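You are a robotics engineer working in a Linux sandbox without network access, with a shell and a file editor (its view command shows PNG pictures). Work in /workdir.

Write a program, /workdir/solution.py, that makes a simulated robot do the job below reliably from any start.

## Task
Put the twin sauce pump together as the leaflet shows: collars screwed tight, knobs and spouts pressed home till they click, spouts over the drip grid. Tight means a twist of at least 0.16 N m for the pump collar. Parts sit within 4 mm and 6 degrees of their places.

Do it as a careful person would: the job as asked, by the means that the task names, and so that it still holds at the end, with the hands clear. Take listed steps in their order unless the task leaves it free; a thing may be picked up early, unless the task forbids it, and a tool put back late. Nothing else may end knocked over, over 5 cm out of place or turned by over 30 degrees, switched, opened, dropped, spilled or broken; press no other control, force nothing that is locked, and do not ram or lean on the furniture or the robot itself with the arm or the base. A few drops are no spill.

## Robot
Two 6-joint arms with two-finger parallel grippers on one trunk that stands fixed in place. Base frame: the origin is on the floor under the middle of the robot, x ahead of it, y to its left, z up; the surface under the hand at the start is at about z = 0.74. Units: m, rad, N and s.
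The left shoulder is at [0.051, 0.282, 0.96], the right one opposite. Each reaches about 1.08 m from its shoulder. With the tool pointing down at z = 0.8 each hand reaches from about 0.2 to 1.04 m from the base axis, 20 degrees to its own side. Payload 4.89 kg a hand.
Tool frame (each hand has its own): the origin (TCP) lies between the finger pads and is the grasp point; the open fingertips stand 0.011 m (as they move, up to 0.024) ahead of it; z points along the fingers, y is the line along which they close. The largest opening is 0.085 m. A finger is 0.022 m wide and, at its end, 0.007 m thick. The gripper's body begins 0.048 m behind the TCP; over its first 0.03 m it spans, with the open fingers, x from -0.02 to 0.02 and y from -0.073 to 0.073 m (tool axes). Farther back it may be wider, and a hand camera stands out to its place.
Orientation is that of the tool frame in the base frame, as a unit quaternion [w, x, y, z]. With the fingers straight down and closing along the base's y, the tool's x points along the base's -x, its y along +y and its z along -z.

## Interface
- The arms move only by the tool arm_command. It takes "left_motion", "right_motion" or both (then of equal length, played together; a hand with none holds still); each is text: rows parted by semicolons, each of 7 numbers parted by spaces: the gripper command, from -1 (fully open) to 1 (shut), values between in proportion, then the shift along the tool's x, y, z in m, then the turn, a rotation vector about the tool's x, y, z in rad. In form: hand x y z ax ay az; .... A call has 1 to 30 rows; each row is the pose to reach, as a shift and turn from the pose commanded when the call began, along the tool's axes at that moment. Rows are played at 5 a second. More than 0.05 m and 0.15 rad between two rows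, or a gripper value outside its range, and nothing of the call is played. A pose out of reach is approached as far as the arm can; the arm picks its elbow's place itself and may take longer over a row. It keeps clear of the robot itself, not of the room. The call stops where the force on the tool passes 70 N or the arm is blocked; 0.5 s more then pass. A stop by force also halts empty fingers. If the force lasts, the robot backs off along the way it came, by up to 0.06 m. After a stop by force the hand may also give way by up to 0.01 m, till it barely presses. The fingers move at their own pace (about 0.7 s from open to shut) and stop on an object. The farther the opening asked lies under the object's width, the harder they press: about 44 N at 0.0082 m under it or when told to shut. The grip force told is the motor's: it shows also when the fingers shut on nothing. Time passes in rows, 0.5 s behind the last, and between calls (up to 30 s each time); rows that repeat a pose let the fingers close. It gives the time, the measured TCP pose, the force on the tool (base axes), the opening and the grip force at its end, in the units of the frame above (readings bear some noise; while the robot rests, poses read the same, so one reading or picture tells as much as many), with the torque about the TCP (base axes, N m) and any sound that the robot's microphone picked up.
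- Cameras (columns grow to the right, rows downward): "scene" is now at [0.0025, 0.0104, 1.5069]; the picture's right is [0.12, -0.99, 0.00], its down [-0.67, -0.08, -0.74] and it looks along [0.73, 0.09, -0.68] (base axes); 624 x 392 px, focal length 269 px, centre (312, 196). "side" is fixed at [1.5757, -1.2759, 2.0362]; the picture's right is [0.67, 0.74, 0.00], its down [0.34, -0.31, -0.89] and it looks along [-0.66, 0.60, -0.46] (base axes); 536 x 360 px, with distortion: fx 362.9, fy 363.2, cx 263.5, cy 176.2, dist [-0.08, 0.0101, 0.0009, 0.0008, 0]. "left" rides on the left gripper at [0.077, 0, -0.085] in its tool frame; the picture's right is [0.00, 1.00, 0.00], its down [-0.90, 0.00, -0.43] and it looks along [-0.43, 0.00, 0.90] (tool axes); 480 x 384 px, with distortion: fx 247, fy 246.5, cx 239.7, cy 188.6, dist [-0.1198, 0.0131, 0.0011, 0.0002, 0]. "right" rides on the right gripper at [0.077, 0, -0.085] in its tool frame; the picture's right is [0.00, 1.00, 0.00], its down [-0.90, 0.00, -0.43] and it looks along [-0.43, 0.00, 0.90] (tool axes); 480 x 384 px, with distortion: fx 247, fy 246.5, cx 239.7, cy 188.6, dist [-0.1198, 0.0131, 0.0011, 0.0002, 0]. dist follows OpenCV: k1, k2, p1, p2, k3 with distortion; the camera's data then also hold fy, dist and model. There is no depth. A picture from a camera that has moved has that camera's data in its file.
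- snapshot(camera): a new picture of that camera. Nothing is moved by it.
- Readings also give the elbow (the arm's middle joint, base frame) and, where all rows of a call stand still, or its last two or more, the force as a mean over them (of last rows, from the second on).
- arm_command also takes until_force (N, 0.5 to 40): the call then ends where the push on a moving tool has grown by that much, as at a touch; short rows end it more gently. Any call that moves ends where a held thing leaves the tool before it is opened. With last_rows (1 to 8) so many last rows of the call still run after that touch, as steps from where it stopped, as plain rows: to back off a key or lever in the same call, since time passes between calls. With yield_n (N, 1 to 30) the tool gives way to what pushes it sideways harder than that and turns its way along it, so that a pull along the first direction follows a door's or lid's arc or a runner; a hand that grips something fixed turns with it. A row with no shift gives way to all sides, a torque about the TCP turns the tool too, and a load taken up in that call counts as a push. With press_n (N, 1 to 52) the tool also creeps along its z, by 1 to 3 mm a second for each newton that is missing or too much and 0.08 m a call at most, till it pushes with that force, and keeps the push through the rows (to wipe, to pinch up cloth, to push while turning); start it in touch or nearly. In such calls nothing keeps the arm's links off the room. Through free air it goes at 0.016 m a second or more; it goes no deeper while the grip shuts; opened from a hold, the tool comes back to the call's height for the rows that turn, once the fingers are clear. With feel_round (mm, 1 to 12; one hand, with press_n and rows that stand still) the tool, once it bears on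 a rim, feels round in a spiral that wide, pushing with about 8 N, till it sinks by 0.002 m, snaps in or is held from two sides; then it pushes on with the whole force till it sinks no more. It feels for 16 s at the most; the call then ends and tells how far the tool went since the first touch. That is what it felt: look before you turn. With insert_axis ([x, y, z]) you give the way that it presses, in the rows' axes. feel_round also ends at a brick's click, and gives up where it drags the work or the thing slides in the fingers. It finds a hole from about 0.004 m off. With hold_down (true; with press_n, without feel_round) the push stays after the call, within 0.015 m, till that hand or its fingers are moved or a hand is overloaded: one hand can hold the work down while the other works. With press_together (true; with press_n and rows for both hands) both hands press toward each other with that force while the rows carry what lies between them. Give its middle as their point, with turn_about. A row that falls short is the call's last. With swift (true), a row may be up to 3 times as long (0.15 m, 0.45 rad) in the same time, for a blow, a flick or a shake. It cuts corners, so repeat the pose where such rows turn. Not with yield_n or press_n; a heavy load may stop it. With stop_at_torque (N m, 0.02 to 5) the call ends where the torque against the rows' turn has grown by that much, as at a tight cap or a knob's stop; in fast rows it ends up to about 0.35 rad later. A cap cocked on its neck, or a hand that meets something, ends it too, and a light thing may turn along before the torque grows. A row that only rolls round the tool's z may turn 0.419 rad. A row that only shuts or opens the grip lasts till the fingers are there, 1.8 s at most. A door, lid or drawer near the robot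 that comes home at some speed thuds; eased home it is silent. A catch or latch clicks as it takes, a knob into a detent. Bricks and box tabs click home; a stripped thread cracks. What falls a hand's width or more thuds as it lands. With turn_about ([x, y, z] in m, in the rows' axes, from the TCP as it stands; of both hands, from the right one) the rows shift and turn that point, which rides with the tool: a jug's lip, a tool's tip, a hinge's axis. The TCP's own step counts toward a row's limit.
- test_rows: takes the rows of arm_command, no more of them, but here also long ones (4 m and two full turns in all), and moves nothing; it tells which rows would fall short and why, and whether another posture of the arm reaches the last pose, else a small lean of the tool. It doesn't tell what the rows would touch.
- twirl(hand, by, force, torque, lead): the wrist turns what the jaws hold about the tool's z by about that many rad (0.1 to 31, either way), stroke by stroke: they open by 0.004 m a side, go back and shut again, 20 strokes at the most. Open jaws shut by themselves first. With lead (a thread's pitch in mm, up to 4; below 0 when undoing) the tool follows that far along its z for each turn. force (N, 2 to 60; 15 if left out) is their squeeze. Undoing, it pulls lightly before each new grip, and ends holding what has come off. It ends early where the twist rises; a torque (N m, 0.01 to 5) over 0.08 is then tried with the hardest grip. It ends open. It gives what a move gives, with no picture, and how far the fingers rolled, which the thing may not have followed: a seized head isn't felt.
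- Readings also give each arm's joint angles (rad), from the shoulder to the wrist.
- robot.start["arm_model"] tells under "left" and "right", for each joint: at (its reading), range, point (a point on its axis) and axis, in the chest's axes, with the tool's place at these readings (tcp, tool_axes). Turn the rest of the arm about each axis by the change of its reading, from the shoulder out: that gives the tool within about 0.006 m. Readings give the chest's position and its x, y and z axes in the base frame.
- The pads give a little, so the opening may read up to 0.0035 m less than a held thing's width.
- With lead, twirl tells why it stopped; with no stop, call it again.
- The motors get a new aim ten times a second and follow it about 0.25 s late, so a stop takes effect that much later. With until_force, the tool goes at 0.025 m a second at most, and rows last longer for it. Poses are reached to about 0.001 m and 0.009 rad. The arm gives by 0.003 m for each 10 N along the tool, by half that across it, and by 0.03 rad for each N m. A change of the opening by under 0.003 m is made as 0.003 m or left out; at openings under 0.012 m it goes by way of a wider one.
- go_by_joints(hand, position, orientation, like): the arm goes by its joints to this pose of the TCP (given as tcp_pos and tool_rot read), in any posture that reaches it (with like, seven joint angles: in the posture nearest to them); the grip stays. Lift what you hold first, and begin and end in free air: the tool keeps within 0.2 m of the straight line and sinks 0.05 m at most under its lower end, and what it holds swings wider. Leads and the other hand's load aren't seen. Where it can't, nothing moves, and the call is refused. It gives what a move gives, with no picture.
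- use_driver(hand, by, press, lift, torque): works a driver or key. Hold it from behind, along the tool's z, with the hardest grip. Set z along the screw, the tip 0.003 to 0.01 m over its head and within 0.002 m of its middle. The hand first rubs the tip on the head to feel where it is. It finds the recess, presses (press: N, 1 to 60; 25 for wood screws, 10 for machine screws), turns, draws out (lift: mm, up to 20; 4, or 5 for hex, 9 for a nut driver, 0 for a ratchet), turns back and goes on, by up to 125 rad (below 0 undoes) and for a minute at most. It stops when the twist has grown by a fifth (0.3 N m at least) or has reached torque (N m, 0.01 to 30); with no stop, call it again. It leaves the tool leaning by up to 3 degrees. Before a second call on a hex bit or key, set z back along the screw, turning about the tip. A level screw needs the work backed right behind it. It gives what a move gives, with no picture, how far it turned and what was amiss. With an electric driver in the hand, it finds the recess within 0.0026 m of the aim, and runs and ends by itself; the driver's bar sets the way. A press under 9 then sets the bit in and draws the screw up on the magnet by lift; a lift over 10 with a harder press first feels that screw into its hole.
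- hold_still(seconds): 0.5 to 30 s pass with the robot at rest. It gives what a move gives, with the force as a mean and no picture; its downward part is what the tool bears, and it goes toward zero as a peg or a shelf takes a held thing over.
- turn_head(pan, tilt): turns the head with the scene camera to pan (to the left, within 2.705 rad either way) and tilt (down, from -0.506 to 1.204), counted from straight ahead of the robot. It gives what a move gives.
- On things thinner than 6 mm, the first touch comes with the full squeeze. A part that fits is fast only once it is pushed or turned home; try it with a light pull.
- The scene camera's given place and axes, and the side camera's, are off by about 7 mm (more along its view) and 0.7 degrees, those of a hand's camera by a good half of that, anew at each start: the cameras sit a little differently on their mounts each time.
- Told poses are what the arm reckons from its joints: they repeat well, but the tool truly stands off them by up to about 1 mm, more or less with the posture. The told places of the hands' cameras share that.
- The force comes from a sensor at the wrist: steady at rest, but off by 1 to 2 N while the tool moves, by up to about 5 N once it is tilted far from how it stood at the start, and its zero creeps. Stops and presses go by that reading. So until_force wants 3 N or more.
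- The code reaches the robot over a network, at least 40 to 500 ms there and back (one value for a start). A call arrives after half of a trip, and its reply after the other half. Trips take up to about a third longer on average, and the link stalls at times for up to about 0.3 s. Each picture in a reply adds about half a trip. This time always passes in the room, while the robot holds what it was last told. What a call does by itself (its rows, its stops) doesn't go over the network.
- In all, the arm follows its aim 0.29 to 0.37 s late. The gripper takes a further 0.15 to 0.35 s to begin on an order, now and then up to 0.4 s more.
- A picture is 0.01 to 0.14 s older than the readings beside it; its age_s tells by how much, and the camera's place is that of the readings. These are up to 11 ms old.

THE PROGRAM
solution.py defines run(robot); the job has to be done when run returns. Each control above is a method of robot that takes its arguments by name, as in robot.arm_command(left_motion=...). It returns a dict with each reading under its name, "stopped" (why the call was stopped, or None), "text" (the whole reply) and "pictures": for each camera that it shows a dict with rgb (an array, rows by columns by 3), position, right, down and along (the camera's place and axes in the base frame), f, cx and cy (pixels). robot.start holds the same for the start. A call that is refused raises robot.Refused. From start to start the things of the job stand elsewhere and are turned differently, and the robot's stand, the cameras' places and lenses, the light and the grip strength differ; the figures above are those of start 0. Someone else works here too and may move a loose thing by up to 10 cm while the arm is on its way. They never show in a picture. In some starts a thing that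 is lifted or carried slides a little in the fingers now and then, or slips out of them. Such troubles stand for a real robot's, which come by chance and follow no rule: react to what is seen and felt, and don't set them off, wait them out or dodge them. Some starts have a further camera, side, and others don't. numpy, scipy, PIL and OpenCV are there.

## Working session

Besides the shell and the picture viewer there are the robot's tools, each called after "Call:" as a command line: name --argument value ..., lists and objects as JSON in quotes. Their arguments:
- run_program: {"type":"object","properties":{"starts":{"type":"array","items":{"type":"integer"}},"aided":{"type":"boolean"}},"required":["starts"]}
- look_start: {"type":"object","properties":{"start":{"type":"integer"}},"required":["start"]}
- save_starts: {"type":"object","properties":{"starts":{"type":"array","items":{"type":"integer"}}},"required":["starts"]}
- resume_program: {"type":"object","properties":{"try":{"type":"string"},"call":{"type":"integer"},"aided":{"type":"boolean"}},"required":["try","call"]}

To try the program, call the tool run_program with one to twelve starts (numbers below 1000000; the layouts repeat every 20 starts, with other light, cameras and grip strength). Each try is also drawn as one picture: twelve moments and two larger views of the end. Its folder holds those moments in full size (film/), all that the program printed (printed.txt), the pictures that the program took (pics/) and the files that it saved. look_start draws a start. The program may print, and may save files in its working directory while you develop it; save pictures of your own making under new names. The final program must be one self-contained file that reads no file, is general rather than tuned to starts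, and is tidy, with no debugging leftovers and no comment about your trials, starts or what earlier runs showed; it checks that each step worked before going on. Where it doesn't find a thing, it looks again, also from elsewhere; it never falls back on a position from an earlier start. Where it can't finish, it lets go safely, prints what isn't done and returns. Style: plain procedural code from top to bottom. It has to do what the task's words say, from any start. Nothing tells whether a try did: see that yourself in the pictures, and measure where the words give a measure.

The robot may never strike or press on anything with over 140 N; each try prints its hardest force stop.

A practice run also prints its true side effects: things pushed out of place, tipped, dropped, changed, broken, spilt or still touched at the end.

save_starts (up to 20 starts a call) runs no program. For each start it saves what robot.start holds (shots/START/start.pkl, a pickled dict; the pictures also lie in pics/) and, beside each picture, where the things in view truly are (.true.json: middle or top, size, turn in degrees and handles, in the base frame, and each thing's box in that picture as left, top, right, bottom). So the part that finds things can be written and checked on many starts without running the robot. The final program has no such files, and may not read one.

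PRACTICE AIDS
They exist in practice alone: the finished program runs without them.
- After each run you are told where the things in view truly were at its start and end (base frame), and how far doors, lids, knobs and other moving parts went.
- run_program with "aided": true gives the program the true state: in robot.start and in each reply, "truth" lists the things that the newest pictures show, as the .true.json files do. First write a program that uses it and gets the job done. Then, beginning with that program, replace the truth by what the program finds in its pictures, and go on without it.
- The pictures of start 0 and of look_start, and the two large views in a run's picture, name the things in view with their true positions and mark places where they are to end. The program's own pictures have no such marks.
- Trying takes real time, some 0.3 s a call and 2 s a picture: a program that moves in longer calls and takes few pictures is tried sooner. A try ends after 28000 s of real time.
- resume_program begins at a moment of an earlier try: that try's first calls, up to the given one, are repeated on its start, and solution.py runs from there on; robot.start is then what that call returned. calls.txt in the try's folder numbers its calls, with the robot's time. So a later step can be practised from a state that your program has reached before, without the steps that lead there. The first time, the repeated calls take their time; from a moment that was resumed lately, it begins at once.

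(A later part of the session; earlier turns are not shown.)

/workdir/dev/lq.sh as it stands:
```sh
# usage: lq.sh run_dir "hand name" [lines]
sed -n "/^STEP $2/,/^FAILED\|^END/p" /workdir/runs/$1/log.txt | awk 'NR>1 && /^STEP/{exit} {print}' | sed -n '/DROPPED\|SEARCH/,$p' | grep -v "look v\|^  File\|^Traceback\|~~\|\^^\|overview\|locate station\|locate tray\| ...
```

Call:
run_program --starts '[2,3,4,5,6,7]' --aided true

```text
start 2: the program ran to its end; ended at 2804 s after 1130 calls; force stops 0; side effects: pump spout on the floor; picture: runs/030_start2/film.png
truly, at the start (base frame, m): sauce pump station middle [0.888, 0.058, 0.815], turned -95.0 degrees; pump cylinder middle [0.899, 0.448, 0.788], turned -87.0 degrees; valve ball middle [0.744, 0.354, 0.753], turned -87.0 degrees; pump spring middle [0.819, 0.443, 0.766], turned -87.0 degrees; pump plunger middle [0.904, 0.363, 0.791], turned -87.0 degrees; portion ring middle [0.739, 0.439, 0.751], turned -87.0 degrees; ketchup sign middle [0.748, 0.269, 0.765], turned -87.0 degrees; pump cylinder middle [0.905, -0.171, 0.788], turned -87.0 degrees; valve ball middle [0.749, -0.263, 0.753], turned -87.0 degrees; pump spring middle [0.825, -0.175, 0.766], turned -87.0 degrees; pump plunger middle [0.909, -0.256, 0.791], turned -87.0 degrees; portion ring middle [0.745, -0.179, 0.751], turned -87.0 degrees; mustard sign middle [0.753, -0.348, 0.765], turned -87.0 degrees; drip pan middle [0.679, 0.351, 0.754], turned -87.0 degrees; drip grid middle [0.684, -0.266, 0.76], turned -87.0 degrees; pump collar middle [0.824, 0.358, 0.752], turned -87.0 degrees
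truly, at the end (base frame, m): sauce pump station middle [0.882, 0.058, 0.815], turned -91.0 degrees; pump cylinder middle [0.933, 0.122, 0.848], turned -89.0 degrees; pump plunger middle [0.933, 0.122, 0.9], turned -85.0 degrees; ketchup sign middle [0.978, 0.122, 0.896], turned -90.0 degrees; pump cylinder middle [0.931, -0.007, 0.848], turned -98.0 degrees; pump spring middle [0.882, 0.057, 0.897], turned -135.0 degrees; pump plunger middle [0.909, -0.256, 0.791], turned -87.0 degrees; portion ring middle [0.745, -0.178, 0.751], turned -87.0 degrees; mustard sign middle [0.979, -0.007, 0.896], turned -91.0 degrees; drip pan middle [0.814, 0.058, 0.764], turned -90.0 degrees; drip grid middle [0.815, 0.059, 0.774], turned -90.0 degrees; pump collar middle [0.933, 0.123, 0.888], turned -86.0 degrees; red pump knob middle [0.933, 0.122, 0.95], turned -90.0 degrees; pump spout middle [0.845, 0.124, 0.916], turned -91.0 degrees; pump collar middle [0.829, -0.26, 0.752], turned -87.0 degrees; yellow pump knob middle [0.81, -0.346, 0.756], turned -87.0 degrees
drop right ball ok 54
search left spring
search left spring
drop left spring ok 242
search right spring
search right spring
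drop right spring FAILED the right spring is not to be found
search left spout
search left spout
search left spout
search left spout
search left spout
search left spout
search left spout
drop left spout ok 766
search right spout
drop right spout FAILED the right spout is not to be found
All parts are fitted.

start 3: the program ran to its end; ended at 2867 s after 1323 calls; force stops 0; side effects: none; picture: runs/030_start3/film.png
truly, at the start (base frame, m): sauce pump station middle [0.893, 0.06, 0.815], turned -95.0 degrees; pump cylinder middle [0.91, 0.44, 0.788], turned -90.0 degrees; valve ball middle [0.75, 0.355, 0.753], turned -90.0 degrees; pump spring middle [0.83, 0.44, 0.766], turned -90.0 degrees; pump plunger middle [0.91, 0.355, 0.791], turned -90.0 degrees; portion ring middle [0.75, 0.44, 0.751], turned -90.0 degrees; ketchup sign middle [0.75, 0.27, 0.765], turned -90.0 degrees; pump cylinder middle [0.91, -0.17, 0.788], turned -90.0 degrees; valve ball middle [0.75, -0.255, 0.753], turned -90.0 degrees; pump spring middle [0.83, -0.17, 0.766], turned -90.0 degrees; pump plunger middle [0.91, -0.255, 0.791], turned -90.0 degrees; portion ring middle [0.75, -0.17, 0.751], turned -90.0 degrees; mustard sign middle [0.75, -0.34, 0.765], turned -90.0 degrees; drip pan middle [0.685, 0.355, 0.754], turned -90.0 degrees; drip grid middle [0.685, -0.255, 0.76], turned -90.0 degrees; pump collar middle [0.83, 0.355, 0.752], turned -90.0 degrees
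truly, at the end (base frame, m): sauce pump station middle [0.888, 0.058, 0.815], turned -94.0 degrees; pump cylinder middle [0.943, 0.119, 0.848], turned -94.0 degrees; pump plunger middle [0.943, 0.12, 0.9], turned -94.0 degrees; portion ring middle [0.944, 0.12, 0.903], turned -80.0 degrees; ketchup sign middle [0.876, 0.059, 0.877], turned 91.0 degrees; pump cylinder middle [0.934, -0.009, 0.848], turned -100.0 degrees; pump spring middle [0.933, -0.008, 0.83], turned -110.0 degrees; pump plunger middle [0.934, -0.01, 0.9], turned -94.0 degrees; portion ring middle [0.934, -0.009, 0.903], turned -105.0 degrees; mustard sign middle [0.963, -0.176, 0.75], turned 100.0 degrees; drip pan middle [0.821, 0.062, 0.764], turned -94.0 degrees; drip grid middle [0.821, 0.063, 0.774], turned -94.0 degrees; pump collar middle [0.943, 0.12, 0.888], turned 165.0 degrees; red pump knob middle [0.943, 0.12, 0.95], turned -94.0 degrees; pump spout middle [0.661, 0.169, 0.746], turned 108.0 degrees; pump collar middle [0.934, -0.01, 0.888], turned -87.0 degrees
search left cylinder
drop left cylinder ok 104
search left spring
drop left spring ok 102
search right collar
drop right collar ok 163
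search right knob
search right knob
search right knob
search right knob
search right knob
search right knob
search right knob
search right knob
drop right knob FAILED the right knob could not be brought to its place
not seated left sign
search left sign
search left sign
drop left sign FAILED the left sign lies where the hand cannot take it
search right sign
search right sign
slide right sign [ 0.   0.  -3.2]
not seated right sign
search right sign
drop right sign FAILED the right sign lies where the hand cannot take it
search left spout
search left spout
search left spout
drop left spout FAILED the left spout lies where the hand cannot take it
All parts are fitted.

start 4: the program ran to its end; ended at 2076 s after 1044 calls; force stops 0; side effects: none; picture: runs/030_start4/film.png
truly, at the start (base frame, m): sauce pump station middle [0.957, 0.048, 0.815], turned -92.0 degrees; pump cylinder middle [0.912, 0.439, 0.788], turned -90.0 degrees; valve ball middle [0.752, 0.354, 0.753], turned -90.0 degrees; pump spring middle [0.832, 0.439, 0.766], turned -90.0 degrees; pump plunger middle [0.912, 0.354, 0.791], turned -90.0 degrees; portion ring middle [0.752, 0.439, 0.751], turned -90.0 degrees; ketchup sign middle [0.753, 0.269, 0.765], turned -90.0 degrees; pump cylinder middle [0.91, -0.17, 0.788], turned -90.0 degrees; valve ball middle [0.75, -0.255, 0.753], turned -90.0 degrees; pump spring middle [0.83, -0.17, 0.766], turned -90.0 degrees; pump plunger middle [0.91, -0.255, 0.791], turned -90.0 degrees; portion ring middle [0.75, -0.17, 0.751], turned -90.0 degrees; mustard sign middle [0.75, -0.34, 0.765], turned -90.0 degrees; drip pan middle [0.687, 0.354, 0.754], turned -90.0 degrees; drip grid middle [0.685, -0.255, 0.76], turned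 -90.0 degrees; pump collar middle [0.832, 0.354, 0.752], turned -90.0 degrees
truly, at the end (base frame, m): sauce pump station middle [0.952, 0.049, 0.815], turned -91.0 degrees; pump plunger middle [1.003, 0.113, 0.9], turned -91.0 degrees; portion ring middle [1.003, 0.113, 0.903], turned -93.0 degrees; ketchup sign middle [1.05, 0.112, 0.896], turned -91.0 degrees; pump plunger middle [1.001, -0.017, 0.9], turned -92.0 degrees; portion ring middle [1.0, -0.016, 0.903], turned -91.0 degrees; mustard sign middle [1.046, -0.017, 0.896], turned 89.0 degrees; drip pan middle [0.884, 0.05, 0.764], turned -91.0 degrees; drip grid middle [0.884, 0.051, 0.774], turned -91.0 degrees; pump collar middle [1.003, 0.113, 0.888], turned -80.0 degrees; red pump knob middle [1.003, 0.113, 0.95], turned -91.0 degrees; pump spout middle [0.915, 0.116, 0.916], turned -94.0 degrees; pump collar middle [1.001, -0.017, 0.888], turned -84.0 degrees; yellow pump knob middle [1.001, -0.017, 0.95], turned -91.0 degrees; pump spout middle [0.912, -0.016, 0.916], turned -90.0 degrees; pump parts tray middle [0.795, -0.255, 0.759], turned -90.0 degrees
search left pan
drop left pan ok 196
search right grid
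search right grid
drop right grid ok 156
not seated left ball
search left ball
drop left ball ok 130
search left spring
drop left spring ok 106
search right collar
drop right collar ok 163
search left ring
search right knob
drop right knob ok 118
search right sign
search right sign
drop right sign ok 254
All parts are fitted.

start 5: the program ran to its end; ended at 2618 s after 1195 calls; force stops 0; side effects: none; picture: runs/030_start5/film.png
truly, at the start (base frame, m): sauce pump station middle [0.947, 0.061, 0.815], turned -93.0 degrees; pump cylinder middle [0.91, 0.44, 0.788], turned -90.0 degrees; valve ball middle [0.75, 0.355, 0.753], turned -90.0 degrees; pump spring middle [0.83, 0.44, 0.766], turned -90.0 degrees; pump plunger middle [0.91, 0.355, 0.791], turned -90.0 degrees; portion ring middle [0.75, 0.44, 0.751], turned -90.0 degrees; ketchup sign middle [0.75, 0.27, 0.765], turned -90.0 degrees; pump cylinder middle [0.91, -0.17, 0.788], turned -90.0 degrees; valve ball middle [0.75, -0.255, 0.753], turned -90.0 degrees; pump spring middle [0.83, -0.17, 0.766], turned -90.0 degrees; pump plunger middle [0.91, -0.255, 0.791], turned -90.0 degrees; portion ring middle [0.75, -0.17, 0.751], turned -90.0 degrees; mustard sign middle [0.75, -0.34, 0.765], turned -90.0 degrees; drip pan middle [0.685, 0.355, 0.754], turned -90.0 degrees; drip grid middle [0.685, -0.255, 0.76], turned -90.0 degrees; pump collar middle [0.83, 0.355, 0.752], turned -90.0 degrees
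truly, at the end (base frame, m): sauce pump station middle [0.944, 0.06, 0.815], turned -92.0 degrees; pump cylinder middle [0.996, 0.124, 0.848], turned -92.0 degrees; pump spring middle [1.004, 0.243, 0.754], turned -92.0 degrees; pump plunger middle [0.91, 0.355, 0.791], turned -90.0 degrees; portion ring middle [0.75, 0.441, 0.751], turned -90.0 degrees; ketchup sign middle [1.042, 0.121, 0.896], turned -92.0 degrees; pump cylinder middle [0.991, -0.007, 0.848], turned -93.0 degrees; pump spring middle [0.99, -0.007, 0.83], turned -106.0 degrees; pump plunger middle [0.991, -0.007, 0.9], turned -94.0 degrees; portion ring middle [0.991, -0.006, 0.903], turned -92.0 degrees; mustard sign middle [0.97, 0.058, 0.877], turned -93.0 degrees; drip pan middle [0.876, 0.063, 0.764], turned -93.0 degrees; drip grid middle [0.876, 0.063, 0.774], turned -94.0 degrees; pump collar middle [0.83, 0.355, 0.752], turned -90.0 degrees; red pump knob middle [0.807, 0.271, 0.756], turned -90.0 degrees; pump spout middle [0.908, 0.127, 0.916], turned -92.0 degrees
search right ball
drop right ball ok 105
search left spring
search left spring
search left spring
search left spring
search left spring
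search left spring
search left spring
search left spring
drop left spring FAILED the left spring could not be brought to its place
drop right spring ok 44
search right collar
drop right collar ok 177
search right sign
search right sign
search right sign
search right sign
search right sign
search right sign
search right sign
search right sign
drop right sign FAILED the right sign could not be brought to its place
All parts are fitted.

start 6: the program ran to its end; ended at 2376 s after 1156 calls; force stops 0; side effects: none; picture: runs/030_start6/film.png
truly, at the start (base frame, m): sauce pump station middle [0.905, 0.068, 0.815], turned -88.0 degrees; pump cylinder middle [0.91, 0.44, 0.788], turned -90.0 degrees; valve ball middle [0.75, 0.355, 0.753], turned -90.0 degrees; pump spring middle [0.83, 0.44, 0.766], turned -90.0 degrees; pump plunger middle [0.91, 0.355, 0.791], turned -90.0 degrees; portion ring middle [0.75, 0.44, 0.751], turned -90.0 degrees; ketchup sign middle [0.75, 0.27, 0.765], turned -90.0 degrees; pump cylinder middle [0.915, -0.183, 0.788], turned -91.0 degrees; valve ball middle [0.753, -0.265, 0.753], turned -91.0 degrees; pump spring middle [0.835, -0.181, 0.766], turned -91.0 degrees; pump plunger middle [0.913, -0.268, 0.791], turned -91.0 degrees; portion ring middle [0.755, -0.18, 0.751], turned -91.0 degrees; mustard sign middle [0.751, -0.35, 0.765], turned -91.0 degrees; drip pan middle [0.685, 0.355, 0.754], turned -90.0 degrees; drip grid middle [0.688, -0.263, 0.76], turned -91.0 degrees; pump collar middle [0.83, 0.355, 0.752], turned -90.0 degrees
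truly, at the end (base frame, m): sauce pump station middle [0.899, 0.067, 0.815], turned -92.0 degrees; pump cylinder middle [0.952, 0.13, 0.848], turned 133.0 degrees; pump spring middle [0.687, 0.203, 0.754], turned 90.0 degrees; pump plunger middle [0.91, 0.355, 0.791], turned -90.0 degrees; portion ring middle [0.75, 0.439, 0.751], turned -90.0 degrees; ketchup sign middle [0.997, 0.129, 0.896], turned -91.0 degrees; pump cylinder middle [0.947, 0.001, 0.848], turned -92.0 degrees; pump spring middle [0.946, 0.001, 0.83], turned -96.0 degrees; pump plunger middle [0.948, 0.001, 0.9], turned -92.0 degrees; portion ring middle [0.947, 0.001, 0.903], turned -92.0 degrees; mustard sign middle [0.994, 0.0, 0.896], turned 88.0 degrees; drip pan middle [0.832, 0.068, 0.764], turned -92.0 degrees; drip grid middle [0.832, 0.069, 0.774], turned -92.0 degrees; pump collar middle [0.83, 0.355, 0.752], turned -90.0 degrees; red pump knob middle [0.807, 0.27, 0.756], turned -90.0 degrees; pump spout middle [0.863, 0.133, 0.916], turned -90.0 degrees
not seated left cylinder
search left cylinder
drop left cylinder ok 206
search right cylinder
drop right cylinder ok 149
not seated left spring
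search left spring
search left spring
search left spring
search left spring
search left spring
search left spring
search left spring
search left spring
drop left spring FAILED the left spring could not be brought to its place
search right sign
search right sign
drop right sign ok 315
All parts are fitted.

start 7: the program ran to its end; ended at 3600 s after 1759 calls; force stops 0; side effects: pump spout on the floor; picture: runs/030_start7/film.png
truly, at the start (base frame, m): sauce pump station middle [0.934, 0.061, 0.815], turned -85.0 degrees; pump cylinder middle [0.913, 0.442, 0.788], turned -92.0 degrees; valve ball middle [0.751, 0.363, 0.753], turned -92.0 degrees; pump spring middle [0.833, 0.445, 0.766], turned -92.0 degrees; pump plunger middle [0.91, 0.358, 0.791], turned -92.0 degrees; portion ring middle [0.753, 0.448, 0.751], turned -92.0 degrees; ketchup sign middle [0.748, 0.278, 0.765], turned -92.0 degrees; pump cylinder middle [0.91, -0.172, 0.788], turned -89.0 degrees; valve ball middle [0.751, -0.259, 0.753], turned -89.0 degrees; pump spring middle [0.83, -0.173, 0.766], turned -89.0 degrees; pump plunger middle [0.911, -0.257, 0.791], turned -89.0 degrees; portion ring middle [0.75, -0.174, 0.751], turned -89.0 degrees; mustard sign middle [0.752, -0.344, 0.765], turned -89.0 degrees; drip pan middle [0.686, 0.365, 0.754], turned -92.0 degrees; drip grid middle [0.686, -0.26, 0.76], turned -89.0 degrees; pump collar middle [0.831, 0.36, 0.752], turned -92.0 degrees
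truly, at the end (base frame, m): sauce pump station middle [0.928, 0.062, 0.815], turned -89.0 degrees; pump cylinder middle [0.976, 0.128, 0.848], turned -89.0 degrees; pump spring middle [0.976, 0.128, 0.83], turned -75.0 degrees; pump plunger middle [0.977, 0.128, 0.9], turned -90.0 degrees; portion ring middle [0.977, 0.128, 0.903], turned -80.0 degrees; ketchup sign middle [1.023, 0.129, 0.896], turned -89.0 degrees; pump cylinder middle [0.979, -0.002, 0.848], turned -130.0 degrees; pump spring middle [0.979, -0.001, 0.83], turned -144.0 degrees; pump plunger middle [0.979, -0.002, 0.9], turned 163.0 degrees; portion ring middle [0.979, -0.002, 0.903], turned -117.0 degrees; mustard sign middle [1.026, -0.001, 0.896], turned -89.0 degrees; drip pan middle [0.861, 0.061, 0.764], turned -89.0 degrees; drip grid middle [0.861, 0.062, 0.774], turned -89.0 degrees; pump collar middle [0.977, 0.128, 0.888], turned 113.0 degrees; red pump knob middle [0.977, 0.128, 0.95], turned -89.0 degrees; pump spout middle [0.388, 0.172, 0.006], turned -169.0 degrees
search right grid
drop right grid ok 161
not seated left spring
search left spring
drop left spring ok 128
search right plunger
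slide right plunger [  0.    0.  -15.1]
drop right plunger ok 100
search right collar
drop right collar ok 198
search right ring
search right knob
search right knob
search right knob
put back right knob
search right knob
search right knob
put back right knob
search right knob
SLIP call 1351 [array([789.9, -13.2, 995.7])] stopped in row 6 (right hand):
search right knob
search right knob
drop right knob FAILED the right knob could not be brought to its place
search right sign
drop right sign ok 176
search left spout
drop left spout FAILED the left spout lies where the hand cannot take it
All parts are fitted.
```

```bash
cd /workdir/dev; echo == 2 right spring; sh lq.sh 030_start2 "right spring" 40; echo == 5 left spring; sh lq.sh 030_start5 "left spring" 26; echo == 6 left spring; sh lq.sh 030_start6 "left spring" 30
```

```text
== 2 right spring
 DROPPED at [ 822.5 -173.1 967.4]
 SEARCH right spring True
 CHANGED [[839.8, -133.9, 742.0], [834.0, -93.2, 742.0], [914.2, -18.0, 742.0]]
 CHANGED [[966.1, -181.3, 742.0], [838.9, -132.3, 742.0], [908.8, -102.6, 742.0]]
 FREE [ 822.8 -173.1 742. ] 4 mid [ 836.8 -138.4 759.7] tilt 66 s 0.29 n 442 | true [0.837, -0.138, 0.762] yaw -15.0 tilt 77
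 NOVELTY 1.0
 FREE [ 836.8 -138.4 742. ] 3 mid [ 837.2 -137.6 758.6] tilt 79 s 0.27 n 327 | true [0.837, -0.138, 0.762] yaw -15.0 tilt 77
 NOVELTY 1.0
 locate spring 0.008 [ 836.9 -154.5 750.5] [-66. -0.5 0. ] s 0.22 m 0.26 n 74 | true [0.837, -0.138, 0.762] yaw -15.0 tilt 77
 locate spring 0.008 [ 837. -156.6 750.5] [-66. -0.5 0. ] s 0.19 m 0.29 n 96 | true [0.837, -0.138, 0.762] yaw -15.0 tilt 77
 plan [ 836.8 -133.6 747.8] yaw 1.58 lean 1.4 slant 0.25 merit 10.2
 take [21.7 -0.1 16.6] o 0.0266 [ 11.2 -11.1 89.9]
 SETDOWN 1.4
 421 right uf5 [734.1 45.7 901.3] F [0.3, 3.4, -1.3] o 0.0266 g 45.9 STOP 
 SEARCH right spring True
 CHANGED [[725.7, 26.2, 874.5], [750.4, 66.5, 874.5], [883.4, -370.1, 742.0]]
 CHANGED [[966.1, -181.3, 742.0], [909.7, -103.1, 742.0], [881.7, -369.0, 742.0]]
 FREE [746.7 45.6 874.5] 4 mid [739.6 46. 894.6] tilt 2 s 0.42 n 403 | true [0.739, 0.045, 0.897] yaw -135.0 tilt 0
 NOVELTY 0.37
 FREE [725.7 26.2 874.5] 4 mid [740.4 45.7 893.9] tilt 3 s 0.39 n 406 | true [0.739, 0.045, 0.897] yaw -135.0 tilt 0
 NOVELTY 0.32
 FREE [750.4 66.5 874.5] 4 mid [743.8 44.3 894. ] tilt 14 s 0.40 n 375 | true [0.739, 0.045, 0.897] yaw -135.0 tilt 0
 NOVELTY 0.34
 FREE [ 883.4 -370.1 742. ] 4 mid [ 910.7 -390. 736.9] tilt 106 s 0.06 n 309 | true [0.739, 0.045, 0.897] yaw -135.0 tilt 0
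 NOVELTY 0.0
 FREE [787.6 -19.2 868.4] 4 mid [786.6 -20.8 891.4] tilt 35 s 0.23 n 432 | true [0.739, 0.045, 0.897] yaw -135.0 tilt 0
 NOVELTY 0.0
 FREE [ 966.1 -181.3 742. ] 4 mid [ 962.5 -169.7 772.6] tilt 65 s 0.12 n 301 | true [0.739, 0.045, 0.897] yaw -135.0 tilt 0
 NOVELTY 0.66
 FREE [ 909.7 -103.1 742. ] 3 mid [ 895.5 -107.2 751.5] tilt 93 s 0.09 n 287 | true [0.79, 0.11, 0.83] yaw -126.0 tilt 0
 NOVELTY 1.0
 _fp3(hand, name)
 out = f(*a, **k)
 raise Stuck(f'the {hand} {name} is not to be found')
<run_path>.Stuck: the right spring is not to be found
FAILED the right spring is not to be found
== 5 left spring
 DROPPED at [794.3 244.8 968.3]
 SEARCH left spring True
 CHANGED [[805.5, 193.8, 742.0], [918.4, 58.3, 742.0], [839.4, 107.3, 874.5]]
 CHANGED [[931.9, -88.7, 742.0], [806.4, 192.1, 742.0], [961.9, 480.3, 742.0]]
 FREE [830. 441.2 742. ] 4 mid [831.9 472.6 766.4] tilt 106 s 0.03 n 402 | true [0.807, 0.191, 0.754] yaw 88.0 tilt 90
 NOVELTY 0.36
 FREE [805.5 193.8 742. ] 3 mid [809.4 190.5 752.7] tilt 101 s 0.25 n 281 | true [0.807, 0.191, 0.754] yaw 88.0 tilt 90
 NOVELTY 1.0
 FREE [918.4 58.3 742. ] 3 mid [905.8 102.4 784.7] tilt 69 s 0.07 n 264 | true [0.807, 0.191, 0.754] yaw 88.0 tilt 90
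 NOVELTY 0.03
 FREE [839.4 107.3 874.5] 4 mid [831.4 121.1 881.4] tilt 96 s 0.19 n 361 | true [0.807, 0.191, 0.754] yaw 88.0 tilt 90
 NOVELTY 0.06
 FREE [791.6 112.7 869. ] 4 mid [789.9 111.3 886.2] tilt 18 s 0.21 n 452 | true [0.807, 0.191, 0.754] yaw 88.0 tilt 90
 NOVELTY 0.0
 FREE [931.9 -88.7 742. ] 4 mid [918.4 -96.5 761. ] tilt 76 s 0.10 n 289 | true [0.83, -0.17, 0.766] yaw -90.0 tilt 0
 NOVELTY 0.3
 FREE [961.9 480.3 742. ] 4 mid [970.4 456. 773.8] tilt 72 s 0.08 n 373 | true [0.807, 0.191, 0.754] yaw 88.0 tilt 90
 NOVELTY 0.3
 locate spring 0.008 [831.3 198.6 756.9] [ 4.2 -100.5 -0. ] s 0.19 m 0.25 n 115 | true [0.807, 0.191, 0.754] yaw 88.0 tilt 90
 plan [809.6 187.6 747.7] yaw -0.06 lean -1.8 slant 0.51 merit -25.7
 401 left uf5 [811.1 200. 881.4] F [-0.4, 0.2, 2.0] o 0.0464 g 0.5 STOP 
 take None
 SEARCH left spring True
 CHANGED [[808.9, 193.4, 742.0], [917.8, 53.2, 742.0], [838.1, 102.3, 874.5]]
 CHANGED [[932.4, -90.4, 742.0], [961.6, 480.5, 742.0], [809.8, 192.0, 742.0]]
 FREE [809.4 190.5 742. ] 3 mid [808.8 191.2 750.7] tilt 78 s 0.25 n 310 | true [0.807, 0.191, 0.754] yaw 88.0 tilt 90
== 6 left spring
 DROPPED at [798.8 174.7 966.4]
 SEATED left spring False
 SEARCH left spring True
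 CHANGED [[686.5, 204.5, 742.0], [920.6, 49.2, 742.0], [919.2, -103.7, 742.0]]
 CHANGED [[963.2, 482.1, 742.0], [936.7, -102.0, 742.0], [686.1, 206.0, 742.0]]
 FREE [829.6 440.4 742. ] 4 mid [869.2 471.8 767.5] tilt 104 s 0.03 n 400 | true [0.687, 0.206, 0.754] yaw 90.0 tilt 90
 NOVELTY 0.01
 FREE [686.5 204.5 742. ] 4 mid [687.3 206.2 752.5] tilt 90 s 0.29 n 358 | true [0.687, 0.206, 0.754] yaw 90.0 tilt 90
 NOVELTY 0.71
 FREE [920.6 49.2 742. ] 3 mid [939.8 82.4 748. ] tilt 118 s 0.11 n 301 | true [0.835, -0.181, 0.766] yaw -91.0 tilt 0
 NOVELTY 0.02
 FREE [ 919.2 -103.7 742. ] 3 mid [893.3 -91.2 765. ] tilt 79 s 0.10 n 295 | true [0.835, -0.181, 0.766] yaw -91.0 tilt 0
 NOVELTY 0.45
 FREE [792.7 107.9 869.7] 4 mid [791.2 106. 889.9] tilt 29 s 0.21 n 447 | true [0.687, 0.206, 0.754] yaw 90.0 tilt 90
 NOVELTY 0.01
 FREE [963.2 482.1 742. ] 4 mid [971.4 455.3 769.5] tilt 71 s 0.08 n 380 | true [0.687, 0.206, 0.754] yaw 90.0 tilt 90
 NOVELTY 0.3
 FREE [ 936.7 -102. 742. ] 4 mid [918.1 -85.3 764. ] tilt 104 s 0.10 n 301 | true [0.835, -0.181, 0.766] yaw -91.0 tilt 0
 NOVELTY 0.68
 locate spring 0.008 [711.8 205. 752.4] [ -2.5 -89.7 0. ] s 0.31 m 0.33 n 116 | true [0.687, 0.206, 0.754] yaw 90.0 tilt 90
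 locate spring 0.008 [712.9 205.6 752.4] [ -2.5 -89.7 0. ] s 0.31 m 0.35 n 115 | true [0.687, 0.206, 0.754] yaw 90.0 tilt 90
 plan [694. 206.1 741. ] yaw -0.03 lean -1.3 slant 0.27 merit -13.4
 504 left uf5 [687.1 207.2 771.2] F [0.3, 0.0, 0.0] o 0.0464 g 0.1 STOP 
 take None
 SEARCH left spring True
 CHANGED [[683.6, 198.0, 742.0], [919.4, -93.7, 742.0], [838.3, -8.0, 874.5]]
 CHANGED [[963.3, 481.8, 742.0], [935.5, -102.4, 742.0], [683.0, 200.8, 742.0]]
 FREE [690.4 206.2 742. ] 4 mid [687.3 206.2 752.4] tilt 90 s 0.29 n 377 | true [0.687, 0.206, 0.754] yaw 90.0 tilt 90
 NOVELTY 0.61
 FREE [919.4 -93.7 742. ] 4 mid [ 935.9 -120.3 746.1] tilt 95 s 0.09 n 345 | true [0.835, -0.181, 0.766] yaw -91.0 tilt 0
```

```bash
cd /workdir/runs; for d in $(ls -d 0*_start*); do [ -f $d/log.txt ] && awk -v d=$d '/^STEP/{s=$2" "$3} /DROPPED/{} /left the tool|held thing/{print d, s, substr($0,1,120)}' $d/log.txt; done | tr -s ' ' | cut -c1-170 | head -40; ls -d 0*_start* | wc -l; grep -l "SLIP" */printed.txt
```

```text
019_start18 right spout 569 right {} [ 913.1 -339.7 878.9] F [-0.8, -0.8, 0.1] o 0.0 g 29.8 stopped in row 7 (right hand): the held thing 
020_start26 right grid 104 right {} [669.2 17.9 840. ] F [0.3, -1.0, -0.4] o 0.0 g 28.8 stopped in row 10 (right hand): the held thing le
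021_start13 43 left {} [805.1 119.6 901.4] F [-0.1, 0.1, 2.4] o 0.0203 g 47.1 stopped in row 18 (right hand): the held thing le
021_start13 43 right {} [807. -24.4 904.1] F [1.0, -1.1, -1.2] o 0.0067 g 0.0 stopped in row 18 (right hand): the held thing l
021_start17 right spout 546 right {} [ 915.6 -341. 876.2] F [-1.1, 0.7, -0.3] o 0.0 g 33.3 stopped in row 7 (right hand): the held thing 
022_start17 6 right {} [ 915.4 -341.1 849.1] F [-1.2, 0.4, -0.7] o 0.0 g 33.1 stopped in row 1 (right hand): the held thing le
024_start27 left plunger 331 left {} [910.5 356. 886.8] F [-0.8, 0.4, -0.1] o 0.0 g 30.3 stopped in row 6 (left hand): the held thing left 
026_start3 left plunger 722 left {} [ 836.3 139.4 1029. ] F [0.8, 0.2, -1.0] o 0.0 g 37.9 stopped in row 5 (left hand): the held thing lef
028_start105 left pan 72 left {} [666.2 248.9 818.6] F [-1.0, 1.1, -0.1] o 0.0 g 30.5 stopped in row 8 (left hand): the held thing left t
030_start7 right knob 1351 right {'press_n': 2} [789.9 -13.2 995.7] F [-1.9, 0.5, 0.1] o 0.0123 g 0.1 stopped in row 6 (right hand): the 
91
020_start26/printed.txt
021_start13/printed.txt
021_start17/printed.txt
022_start17/printed.txt
024_start27/printed.txt
026_start3/printed.txt
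028_start105/printed.txt
030_start7/printed.txt
```

```bash
cd /workdir/dev; echo == 3 right knob; sh lq.sh 030_start3 "right knob" 22; echo == 7 right knob; sh lq.sh 030_start7 "right knob" 200 | grep -v "NOVELTY\|CHANGED" | head -60
```

```text
== 3 right knob
 DROPPED at [ 771.8 -241.3 1003.4]
 SEARCH right knob True
 CHANGED [[884.7, -348.5, 742.0], [760.3, -350.7, 742.0], [747.5, 281.4, 742.0]]
 CHANGED [[884.8, -348.4, 742.0], [761.0, -352.0, 742.0], [904.6, 279.8, 742.0]]
 FREE [ 807.3 -339.9 742. ] 4 mid [ 856.8 -351.7 780. ] tilt 28 s 0.06 n 427 | true [0.793, 0.111, 0.95] yaw -94.0 tilt 0
 NOVELTY 1.0
 FREE [ 884.7 -348.5 742. ] 4 mid [ 884.6 -350.3 750. ] tilt 177 s 0.54 n 395 | true [0.793, 0.111, 0.95] yaw -94.0 tilt 0
 NOVELTY 1.0
 locate knob 0.008 [ 883.9 -352.2 767.7] [-60.3 166.8 0. ] s 0.48 m 0.48 n 152 | true [0.793, 0.111, 0.95] yaw -94.0 tilt 0
 plan [ 884.9 -350.8 748.6] yaw 1.39 lean 3.6 slant 0.48 merit -3.6
 650 right uf5 [ 881.9 -361.5 827.8] F [-2.0, -0.8, 0.2] o 0.0563 g 0.9 STOP 
 take None
 SEARCH right knob True
 CHANGED [[884.9, -348.7, 742.0], [761.1, -352.2, 742.0], [832.7, -3.8, 874.5]]
 CHANGED [[884.9, -348.7, 742.0], [761.5, -353.2, 742.0], [904.7, 279.8, 742.0]]
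 FREE [ 884.6 -351.9 742. ] 4 mid [ 884.4 -350.3 750.8] tilt 177 s 0.55 n 399 | true [0.793, 0.111, 0.95] yaw -94.0 tilt 0
 NOVELTY 1.0
 locate knob 0.008 [ 883.3 -352.7 768.5] [-88.1 153.3 0. ] s 0.48 m 0.48 n 152 | true [0.793, 0.111, 0.95] yaw -94.0 tilt 0
 plan [ 884.5 -351.1 749.4] yaw 1.31 lean 3.6 slant 0.5 merit -4.6
 676 right uf5 [ 881. -362.4 829.7] F [-2.3, -0.6, -0.4] o 0.0563 g 0.3 STOP 
 take None
 SEARCH right knob True
== 7 right knob
 DROPPED at [ 792.2 -209.6 1004.8]
 SEARCH right knob True
 FREE [ 809.4 -342.2 742. ] 4 mid [ 805. -351.2 750.7] tilt 179 s 0.54 n 583 | true [0.789, 0.117, 0.95] yaw -89.0 tilt 0
 locate knob 0.008 [ 804.4 -351.1 768.5] [106.7 144. 0. ] s 0.53 m 0.53 n 149 | true [0.789, 0.117, 0.95] yaw -89.0 tilt 0
 locate knob 0.008 [ 804.9 -351.2 768.5] [106.7 144. 0. ] s 0.48 m 0.48 n 150 | true [0.789, 0.117, 0.95] yaw -89.0 tilt 0
 plan [ 804.9 -351.4 743.9] yaw 0.15 lean 3.1 slant 0.03 merit -0.3
 take [ 1.2 0.2 -0.5] o 0.0375 [-0.7 1.8 8.5]
 SETDOWN 3.1
 744 right uf5 [731.8 53.3 898.3] F [-0.7, -2.9, 0.0] o 0.0375 g 36.4 STOP 
 SEARCH right knob True
 FREE [748.4 53.6 874.5] 4 mid [733.2 51.9 892.9] tilt 34 s 0.23 n 503 | true [0.789, 0.117, 0.95] yaw -89.0 tilt 0
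 FREE [731.9 51.7 874.5] 4 mid [731.2 52.1 898.7] tilt 30 s 0.20 n 503 | true [0.789, 0.117, 0.95] yaw -89.0 tilt 0
 FREE [835.7 -1.3 874.5] 4 mid [832.3 -13.1 883.7] tilt 77 s 0.00 n 376 | true [0.789, 0.117, 0.95] yaw -89.0 tilt 0
 FREE [918. 49.8 742. ] 1 mid [887.8 77.6 761.7] tilt 111 s 0.00 n 88 | true [0.789, 0.117, 0.95] yaw -89.0 tilt 0
 FREE [790. -12.1 941.7] 4 mid [749.3 -5. 986.5] tilt 52 s 0.02 n 462 | true [0.789, 0.117, 0.95] yaw -89.0 tilt 0
 FREE [911.8 282.7 742. ] 4 mid [915.8 274.6 761.2] tilt 62 s 0.00 n 77 | true [0.789, 0.117, 0.95] yaw -89.0 tilt 0
 FREE [ 971.5 -180.7 742. ] 4 mid [ 948.7 -163.1 758.6] tilt 65 s 0.00 n 393 | true [0.789, 0.117, 0.95] yaw -89.0 tilt 0
 FREE [872.7 285.9 742. ] 4 mid [911.4 268.6 764.4] tilt 87 s 0.00 n 96 | true [0.789, 0.117, 0.95] yaw -89.0 tilt 0
 locate knob 0.008 [723.9 47.6 878.2] [-6.2 33.4 0. ] s 0.21 m 0.21 n 132 | true [0.789, 0.117, 0.95] yaw -89.0 tilt 0
 plan [728.1 48.4 884.6] yaw 0.22 lean 0.55 slant 0.05 merit 0.8
 take [ 4.3 -0. 29.4] o 0.0384 [ 1.1 2.5 12.5]
 865 right uf5 [777.8 -12.5 976.7] F [-2.1, -0.8, -0.2] o 0.0384 g 36.9 STOP 
 foot [ 50.8 -64.3 207.9]
 866 right {'press_n': 8, , 'feel_round': 4} [778.3 -12. 976.5] F [-2.9, -1.1, 7.8] o 0.0384 g 37.0 ['the right tool went since the first touch: [0.00
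 foot [ 51.4 -64. 207.8]
 867 right uf5 [778. -12.1 976.6] F [-1.8, -0.6, 0.4] o 0.0384 g 37.1 STOP 
 foot [ 51.1 -64.1 207.9]
 877 right uf5 [777.7 -11.8 976.6] F [-1.2, -0.9, 0.2] o 0.0384 g 37.1 STOP 
 foot [ 50.3 -64. 208.1]
 878 right {'press_n': 8, , 'feel_round': 7} [784.9 -15. 970.4] F [-0.8, -1.0, -1.6] o 0.0384 g 36.7 ['the right tool went since the first touch: [0.0
 foot [ 57.5 -67.2 201.9]
 879 right {} [785. -14.6 971.6] F [-2.3, -0.8, -1.0] o 0.0473 g 0.1 ['heard: thud']
 SEARCH right knob True
 FREE [732.3 49.2 874.5] 4 mid [702. 6.6 888.6] tilt 113 s 0.16 n 484 | true [0.789, 0.117, 0.95] yaw -89.0 tilt 0
 FREE [ 876.2 -296.3 742. ] 4 mid [ 871.5 -289.6 760. ] tilt 31 s 0.22 n 505 | true [0.789, 0.117, 0.95] yaw -89.0 tilt 0
 FREE [918.4 46.7 742. ] 2 mid [889.2 66.1 757.4] tilt 71 s 0.00 n 287 | true [0.789, 0.117, 0.95] yaw -89.0 tilt 0
 FREE [836.9 -1.5 874.5] 4 mid [833.9 -16. 882.8] tilt 64 s 0.00 n 320 | true [0.789, 0.117, 0.95] yaw -89.0 tilt 0
 FREE [789.3 -12.4 941. ] 4 mid [762.9 -14.6 975.5] tilt 28 s 0.00 n 446 | true [0.789, 0.117, 0.95] yaw -89.0 tilt 0
 FREE [913. 282.4 742. ] 4 mid [907.8 273.5 765.7] tilt 69 s 0.00 n 70 | true [0.789, 0.117, 0.95] yaw -89.0 tilt 0
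 FREE [ 971.7 -179.8 742. ] 4 mid [ 945.9 -158.3 763.2] tilt 61 s 0.00 n 487 | true [0.789, 0.117, 0.95] yaw -89.0 tilt 0
 locate knob 0.008 [ 864.6 -280.5 744.9] [26.6 16.7 0. ] s 0.21 m 0.21 n 132 | true [0.789, 0.117, 0.95] yaw -89.0 tilt 0
 locate knob 0.008 [ 867.3 -281. 744.9] [26.6 16.7 0. ] s 0.17 m 0.17 n 132 | true [0.789, 0.117, 0.95] yaw -89.0 tilt 0
 plan [ 866.9 -284.1 751.9] yaw -0.72 lean 0.6 slant 0.19 merit 0.6
 take [ 4.7 -0.1 29.3] o 0.0364 [ 7.8 -7.8 -41.6]
 989 right uf5 [776.6 -12.3 972.1] F [-3.0, -0.6, -0.1] o 0.0364 g 37.1 STOP 
 foot [ 50.4 -64.5 204.1]
 990 right {'press_n': 8, , 'feel_round': 4} [776.4 -13. 972. ] F [-1.7, 1.3, 5.5] o 0.0364 g 36.3 ['the right tool went since the first touch: [-0.00
 foot [ 50.2 -65.4 204. ]
 991 right uf5 [776.7 -12.8 972.1] F [-2.1, -0.3, -0.4] o 0.0364 g 36.6 STOP 
 foot [ 50.5 -64.9 204.1]
 1001 right uf5 [776.7 -12. 972.2] F [-1.7, -0.3, 0.2] o 0.0364 g 36.6 STOP 
 foot [ 50.2 -64.1 204.1]
 1002 right {'press_n': 8, , 'feel_round': 7} [782.6 -12. 972.8] F [-5.2, 3.8, 5.6] o 0.0364 g 37.3 ['the right tool went since the first touch: [0.00
 foot [ 56.1 -63.8 204.7]
 1003 right uf5 [783.4 -13.1 972.4] F [-2.1, 0.1, -1.1] o 0.0364 g 37.1 STOP 
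 foot [ 56.8 -65. 204.3]
 1008 right uf5 [776.2 -12.7 972.4] F [-2.2, -0.1, -0.1] o 0.0364 g 36.7 STOP 
 foot [ 49.9 -64.5 204.4]
 1009 right {'press_n': 8, , 'feel_round': 10} [782.2 -13.6 973.1] F [-4.8, 3.9, 7.0] o 0.0364 g 36.7 ['the right tool went since the first touch: [0.
 foot [ 55.9 -65.4 205.2]
```

```bash
cd /workdir/runs; grep -h "^slide" 0[12]*/printed.txt | awk '{print $3}' | sort | uniq -c; grep -h "^search" 01*/printed.txt 020*/printed.txt 024*/printed.txt 028*/printed.txt 029*/printed.txt | awk '{print $3}' | sort | uniq -c; cd ../dev;  echo == 2 left spout; sh lq.sh 030_start2 "left spout" 200 | grep -v "NOVELTY\|CHANGED" | cut -c1-130 | head -70
```

```text
      1 grid
      1 pan
      4 sign
      2 spout
      1 collar
      1 cylinder
      8 grid
      8 pan
      1 plunger
      1 ring
      3 spout
      1 spring
== 2 left spout
 DROPPED at [788.1 279.5 997.4]
 SEARCH left spout True
 FREE [886. 277.4 742. ] 4 mid [920.3 251.6 754.2] tilt 91 s 0.19 n 632 | true [0.719, 0.324, 0.756] yaw -173.0 tilt 90
 FREE [712. 308.2 742. ] 4 mid [716.5 324.2 756.5] tilt 88 s 0.30 n 544 | true [0.719, 0.324, 0.756] yaw -173.0 tilt 90
 FREE [715.6 321.6 742. ] 4 mid [719.2 324.6 751.8] tilt 87 s 0.30 n 559 | true [0.719, 0.324, 0.756] yaw -173.0 tilt 90
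 locate spout 0.008 [688.5 357.9 740.9] [ 10.5 113. -116.8] s 0.34 m 0.34 n 158 | true [0.719, 0.324, 0.756] yaw -173.0 tilt 90
 locate spout 0.008 [685.5 358. 740.9] [ 10.8 113.1 -117. ] s 0.33 m 0.33 n 116 | true [0.719, 0.324, 0.756] yaw -173.0 tilt 90
 plan [691. 313.7 741. ] yaw -1.45 lean 1.4 slant 0.32 merit 7.0
 757 left uf5 [684.4 310.3 773. ] F [-0.7, 0.5, -0.1] o 0.0303 g 0.2 STOP 
 take None
 SEARCH left spout True
 FREE [717.4 319.2 742. ] 4 mid [719. 324.8 752.3] tilt 88 s 0.29 n 556 | true [0.719, 0.324, 0.756] yaw -173.0 tilt 90
 locate spout 0.008 [685. 357.2 742. ] [ 9.9 113.6 -115. ] s 0.33 m 0.33 n 158 | true [0.719, 0.324, 0.756] yaw -173.0 tilt 90
 locate spout 0.008 [688.8 357.6 741.9] [ 10.5 113.8 -115.3] s 0.35 m 0.35 n 127 | true [0.719, 0.324, 0.756] yaw -173.0 tilt 90
 plan [694.7 313.1 742.3] yaw -1.44 lean 1.4 slant 0.33 merit -3.4
 787 left uf5 [688.1 309.1 773.3] F [-1.0, 0.4, -0.7] o 0.0303 g 0.2 STOP 
 take None
 SEARCH left spout True
 FREE [721.1 318.9 742. ] 4 mid [718.4 322.7 751.7] tilt 87 s 0.31 n 548 | true [0.718, 0.323, 0.756] yaw -176.0 tilt 90
 locate spout 0.008 [685.4 358.4 741.4] [ 12.9 114.7 -118.9] s 0.33 m 0.33 n 158 | true [0.718, 0.323, 0.756] yaw -176.0 tilt 90
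 locate spout 0.008 [686. 356.1 741.4] [ 12.5 114.6 -118.7] s 0.34 m 0.34 n 150 | true [0.718, 0.323, 0.756] yaw -176.0 tilt 90
 plan [689.3 311. 742.8] yaw -1.49 lean 1.8 slant 0.39 merit -3.8
 817 left uf5 [682.4 316.8 773.7] F [0.8, -0.5, -1.2] o 0.0303 g 0.0 STOP 
 take None
 SEARCH left spout True
 FREE [716.9 316.8 742. ] 4 mid [718.1 323.1 751.7] tilt 87 s 0.30 n 553 | true [0.718, 0.323, 0.756] yaw -176.0 tilt 90
 locate spout 0.008 [686.3 363.1 741.5] [ 15.5 115.3 -120.5] s 0.29 m 0.29 n 134 | true [0.718, 0.323, 0.756] yaw -176.0 tilt 90
 locate spout 0.008 [683.5 362.5 741.5] [ 13.8 114.9 -119.6] s 0.37 m 0.37 n 114 | true [0.718, 0.323, 0.756] yaw -176.0 tilt 90
 plan [685.9 317.9 742.3] yaw -1.51 lean 1.3 slant 0.36 merit -6.6
 847 left uf5 [679.8 312. 773.8] F [-0.2, 0.2, -1.9] o 0.0303 g 0.3 STOP 
 take None
 SEARCH left spout True
 FREE [713.7 322.9 742. ] 4 mid [719.2 321.5 756.4] tilt 86 s 0.30 n 555 | true [0.718, 0.321, 0.756] yaw -178.0 tilt 90
 locate spout 0.008 [685.4 360.6 749.2] [ 7.8 118. -126.1] s 0.37 m 0.37 n 132 | true [0.718, 0.321, 0.756] yaw -178.0 tilt 90
 locate spout 0.008 [682.2 361.2 749.3] [ 8.3 118.3 -126.4] s 0.40 m 0.40 n 111 | true [0.718, 0.321, 0.756] yaw -178.0 tilt 90
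 plan [683.3 317.3 747.7] yaw -1.55 lean 1.3 slant 0.25 merit -5.1
 877 left uf5 [680. 313.5 779.5] F [0.1, -0.1, -1.3] o 0.0303 g 0.1 STOP 
 take None
 SEARCH left spout True
 FREE [712.1 321.4 742. ] 4 mid [719.1 321.4 754.3] tilt 86 s 0.29 n 556 | true [0.718, 0.321, 0.756] yaw -178.0 tilt 90
 locate spout 0.008 [688.1 359. 750.6] [ -0.4 120.9 -130. ] s 0.29 m 0.29 n 145 | true [0.718, 0.321, 0.756] yaw -178.0 tilt 90
 locate spout 0.008 [688.7 357.1 750.6] [ -0.3 121. -130. ] s 0.00 m 0.35 n 57 | true [0.718, 0.321, 0.756] yaw -178.0 tilt 90
 plan [689.6 316.2 750.3] yaw -1.54 lean 1.0 slant 0.5 merit 6.8
 take [38.3 -0.2 43.9] o 0.0118 [ 23. 21.5 -85.6]
 SETDOWN 1.0
 920 left uf5 [714.1 111. 935.3] F [-0.2, 0.1, -2.0] o 0.0118 g 45.7 STOP 
 foot [ -8.3 65.3 139. ]
 SEARCH left spout True
 FREE [730.9 140.7 874.5] 4 mid [709.8 139.1 913.3] tilt 5 s 0.37 n 467 | true [0.71, 0.138, 0.916] yaw -141.0 tilt 8
 FREE [710.6 138.6 874.5] 4 mid [709.8 136.9 914.5] tilt 10 s 0.39 n 504 | true [0.71, 0.138, 0.916] yaw -141.0 tilt 8
 locate spout 0.008 [733.6 107.5 880.1] [ -5.3 -8.8 -49.8] s 0.41 m 0.41 n 88 | true [0.71, 0.138, 0.916] yaw -141.0 tilt 8
 plan [723.2 121.1 935.2] yaw -0.89 lean 0.0 slant 0.17 merit 7.6
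 take [-5.9 0.2 81.1] o 0.0118 [ -5.4 -8.7 -50.6]
 hold_as [-0.6 -0. 0.4] [ 0. -0.2 -0. ] s 0.50 | true [0.701, 0.111, 0.958] yaw -91.0 tilt 1
 965 left uf5 [726.2 111.4 957.8] F [-0.3, -0.5, -1.2] o 0.0118 g 45.9 STOP 
 foot [ -7.9 65.4 136.9]
 966 left {'press_n': 14} [726.4 111.1 957.6] F [-1.6, 0.1, 13.7] o 0.0118 g 45.9 
 967 left {'press_n': 20} [726.4 111. 957.5] F [-3.1, 0.5, 19.3] o 0.0118 g 45.7 
 968 left {'press_n': 27} [724.7 111.1 956.1] F [-6.4, 1.7, 26.8] o 0.0118 g 45.4 ['heard: snap']
 969 left {'press_n': 2} [724.7 111.1 956.1] F [-3.9, 0.1, 3.2] o 0.0118 g 45.9 
```

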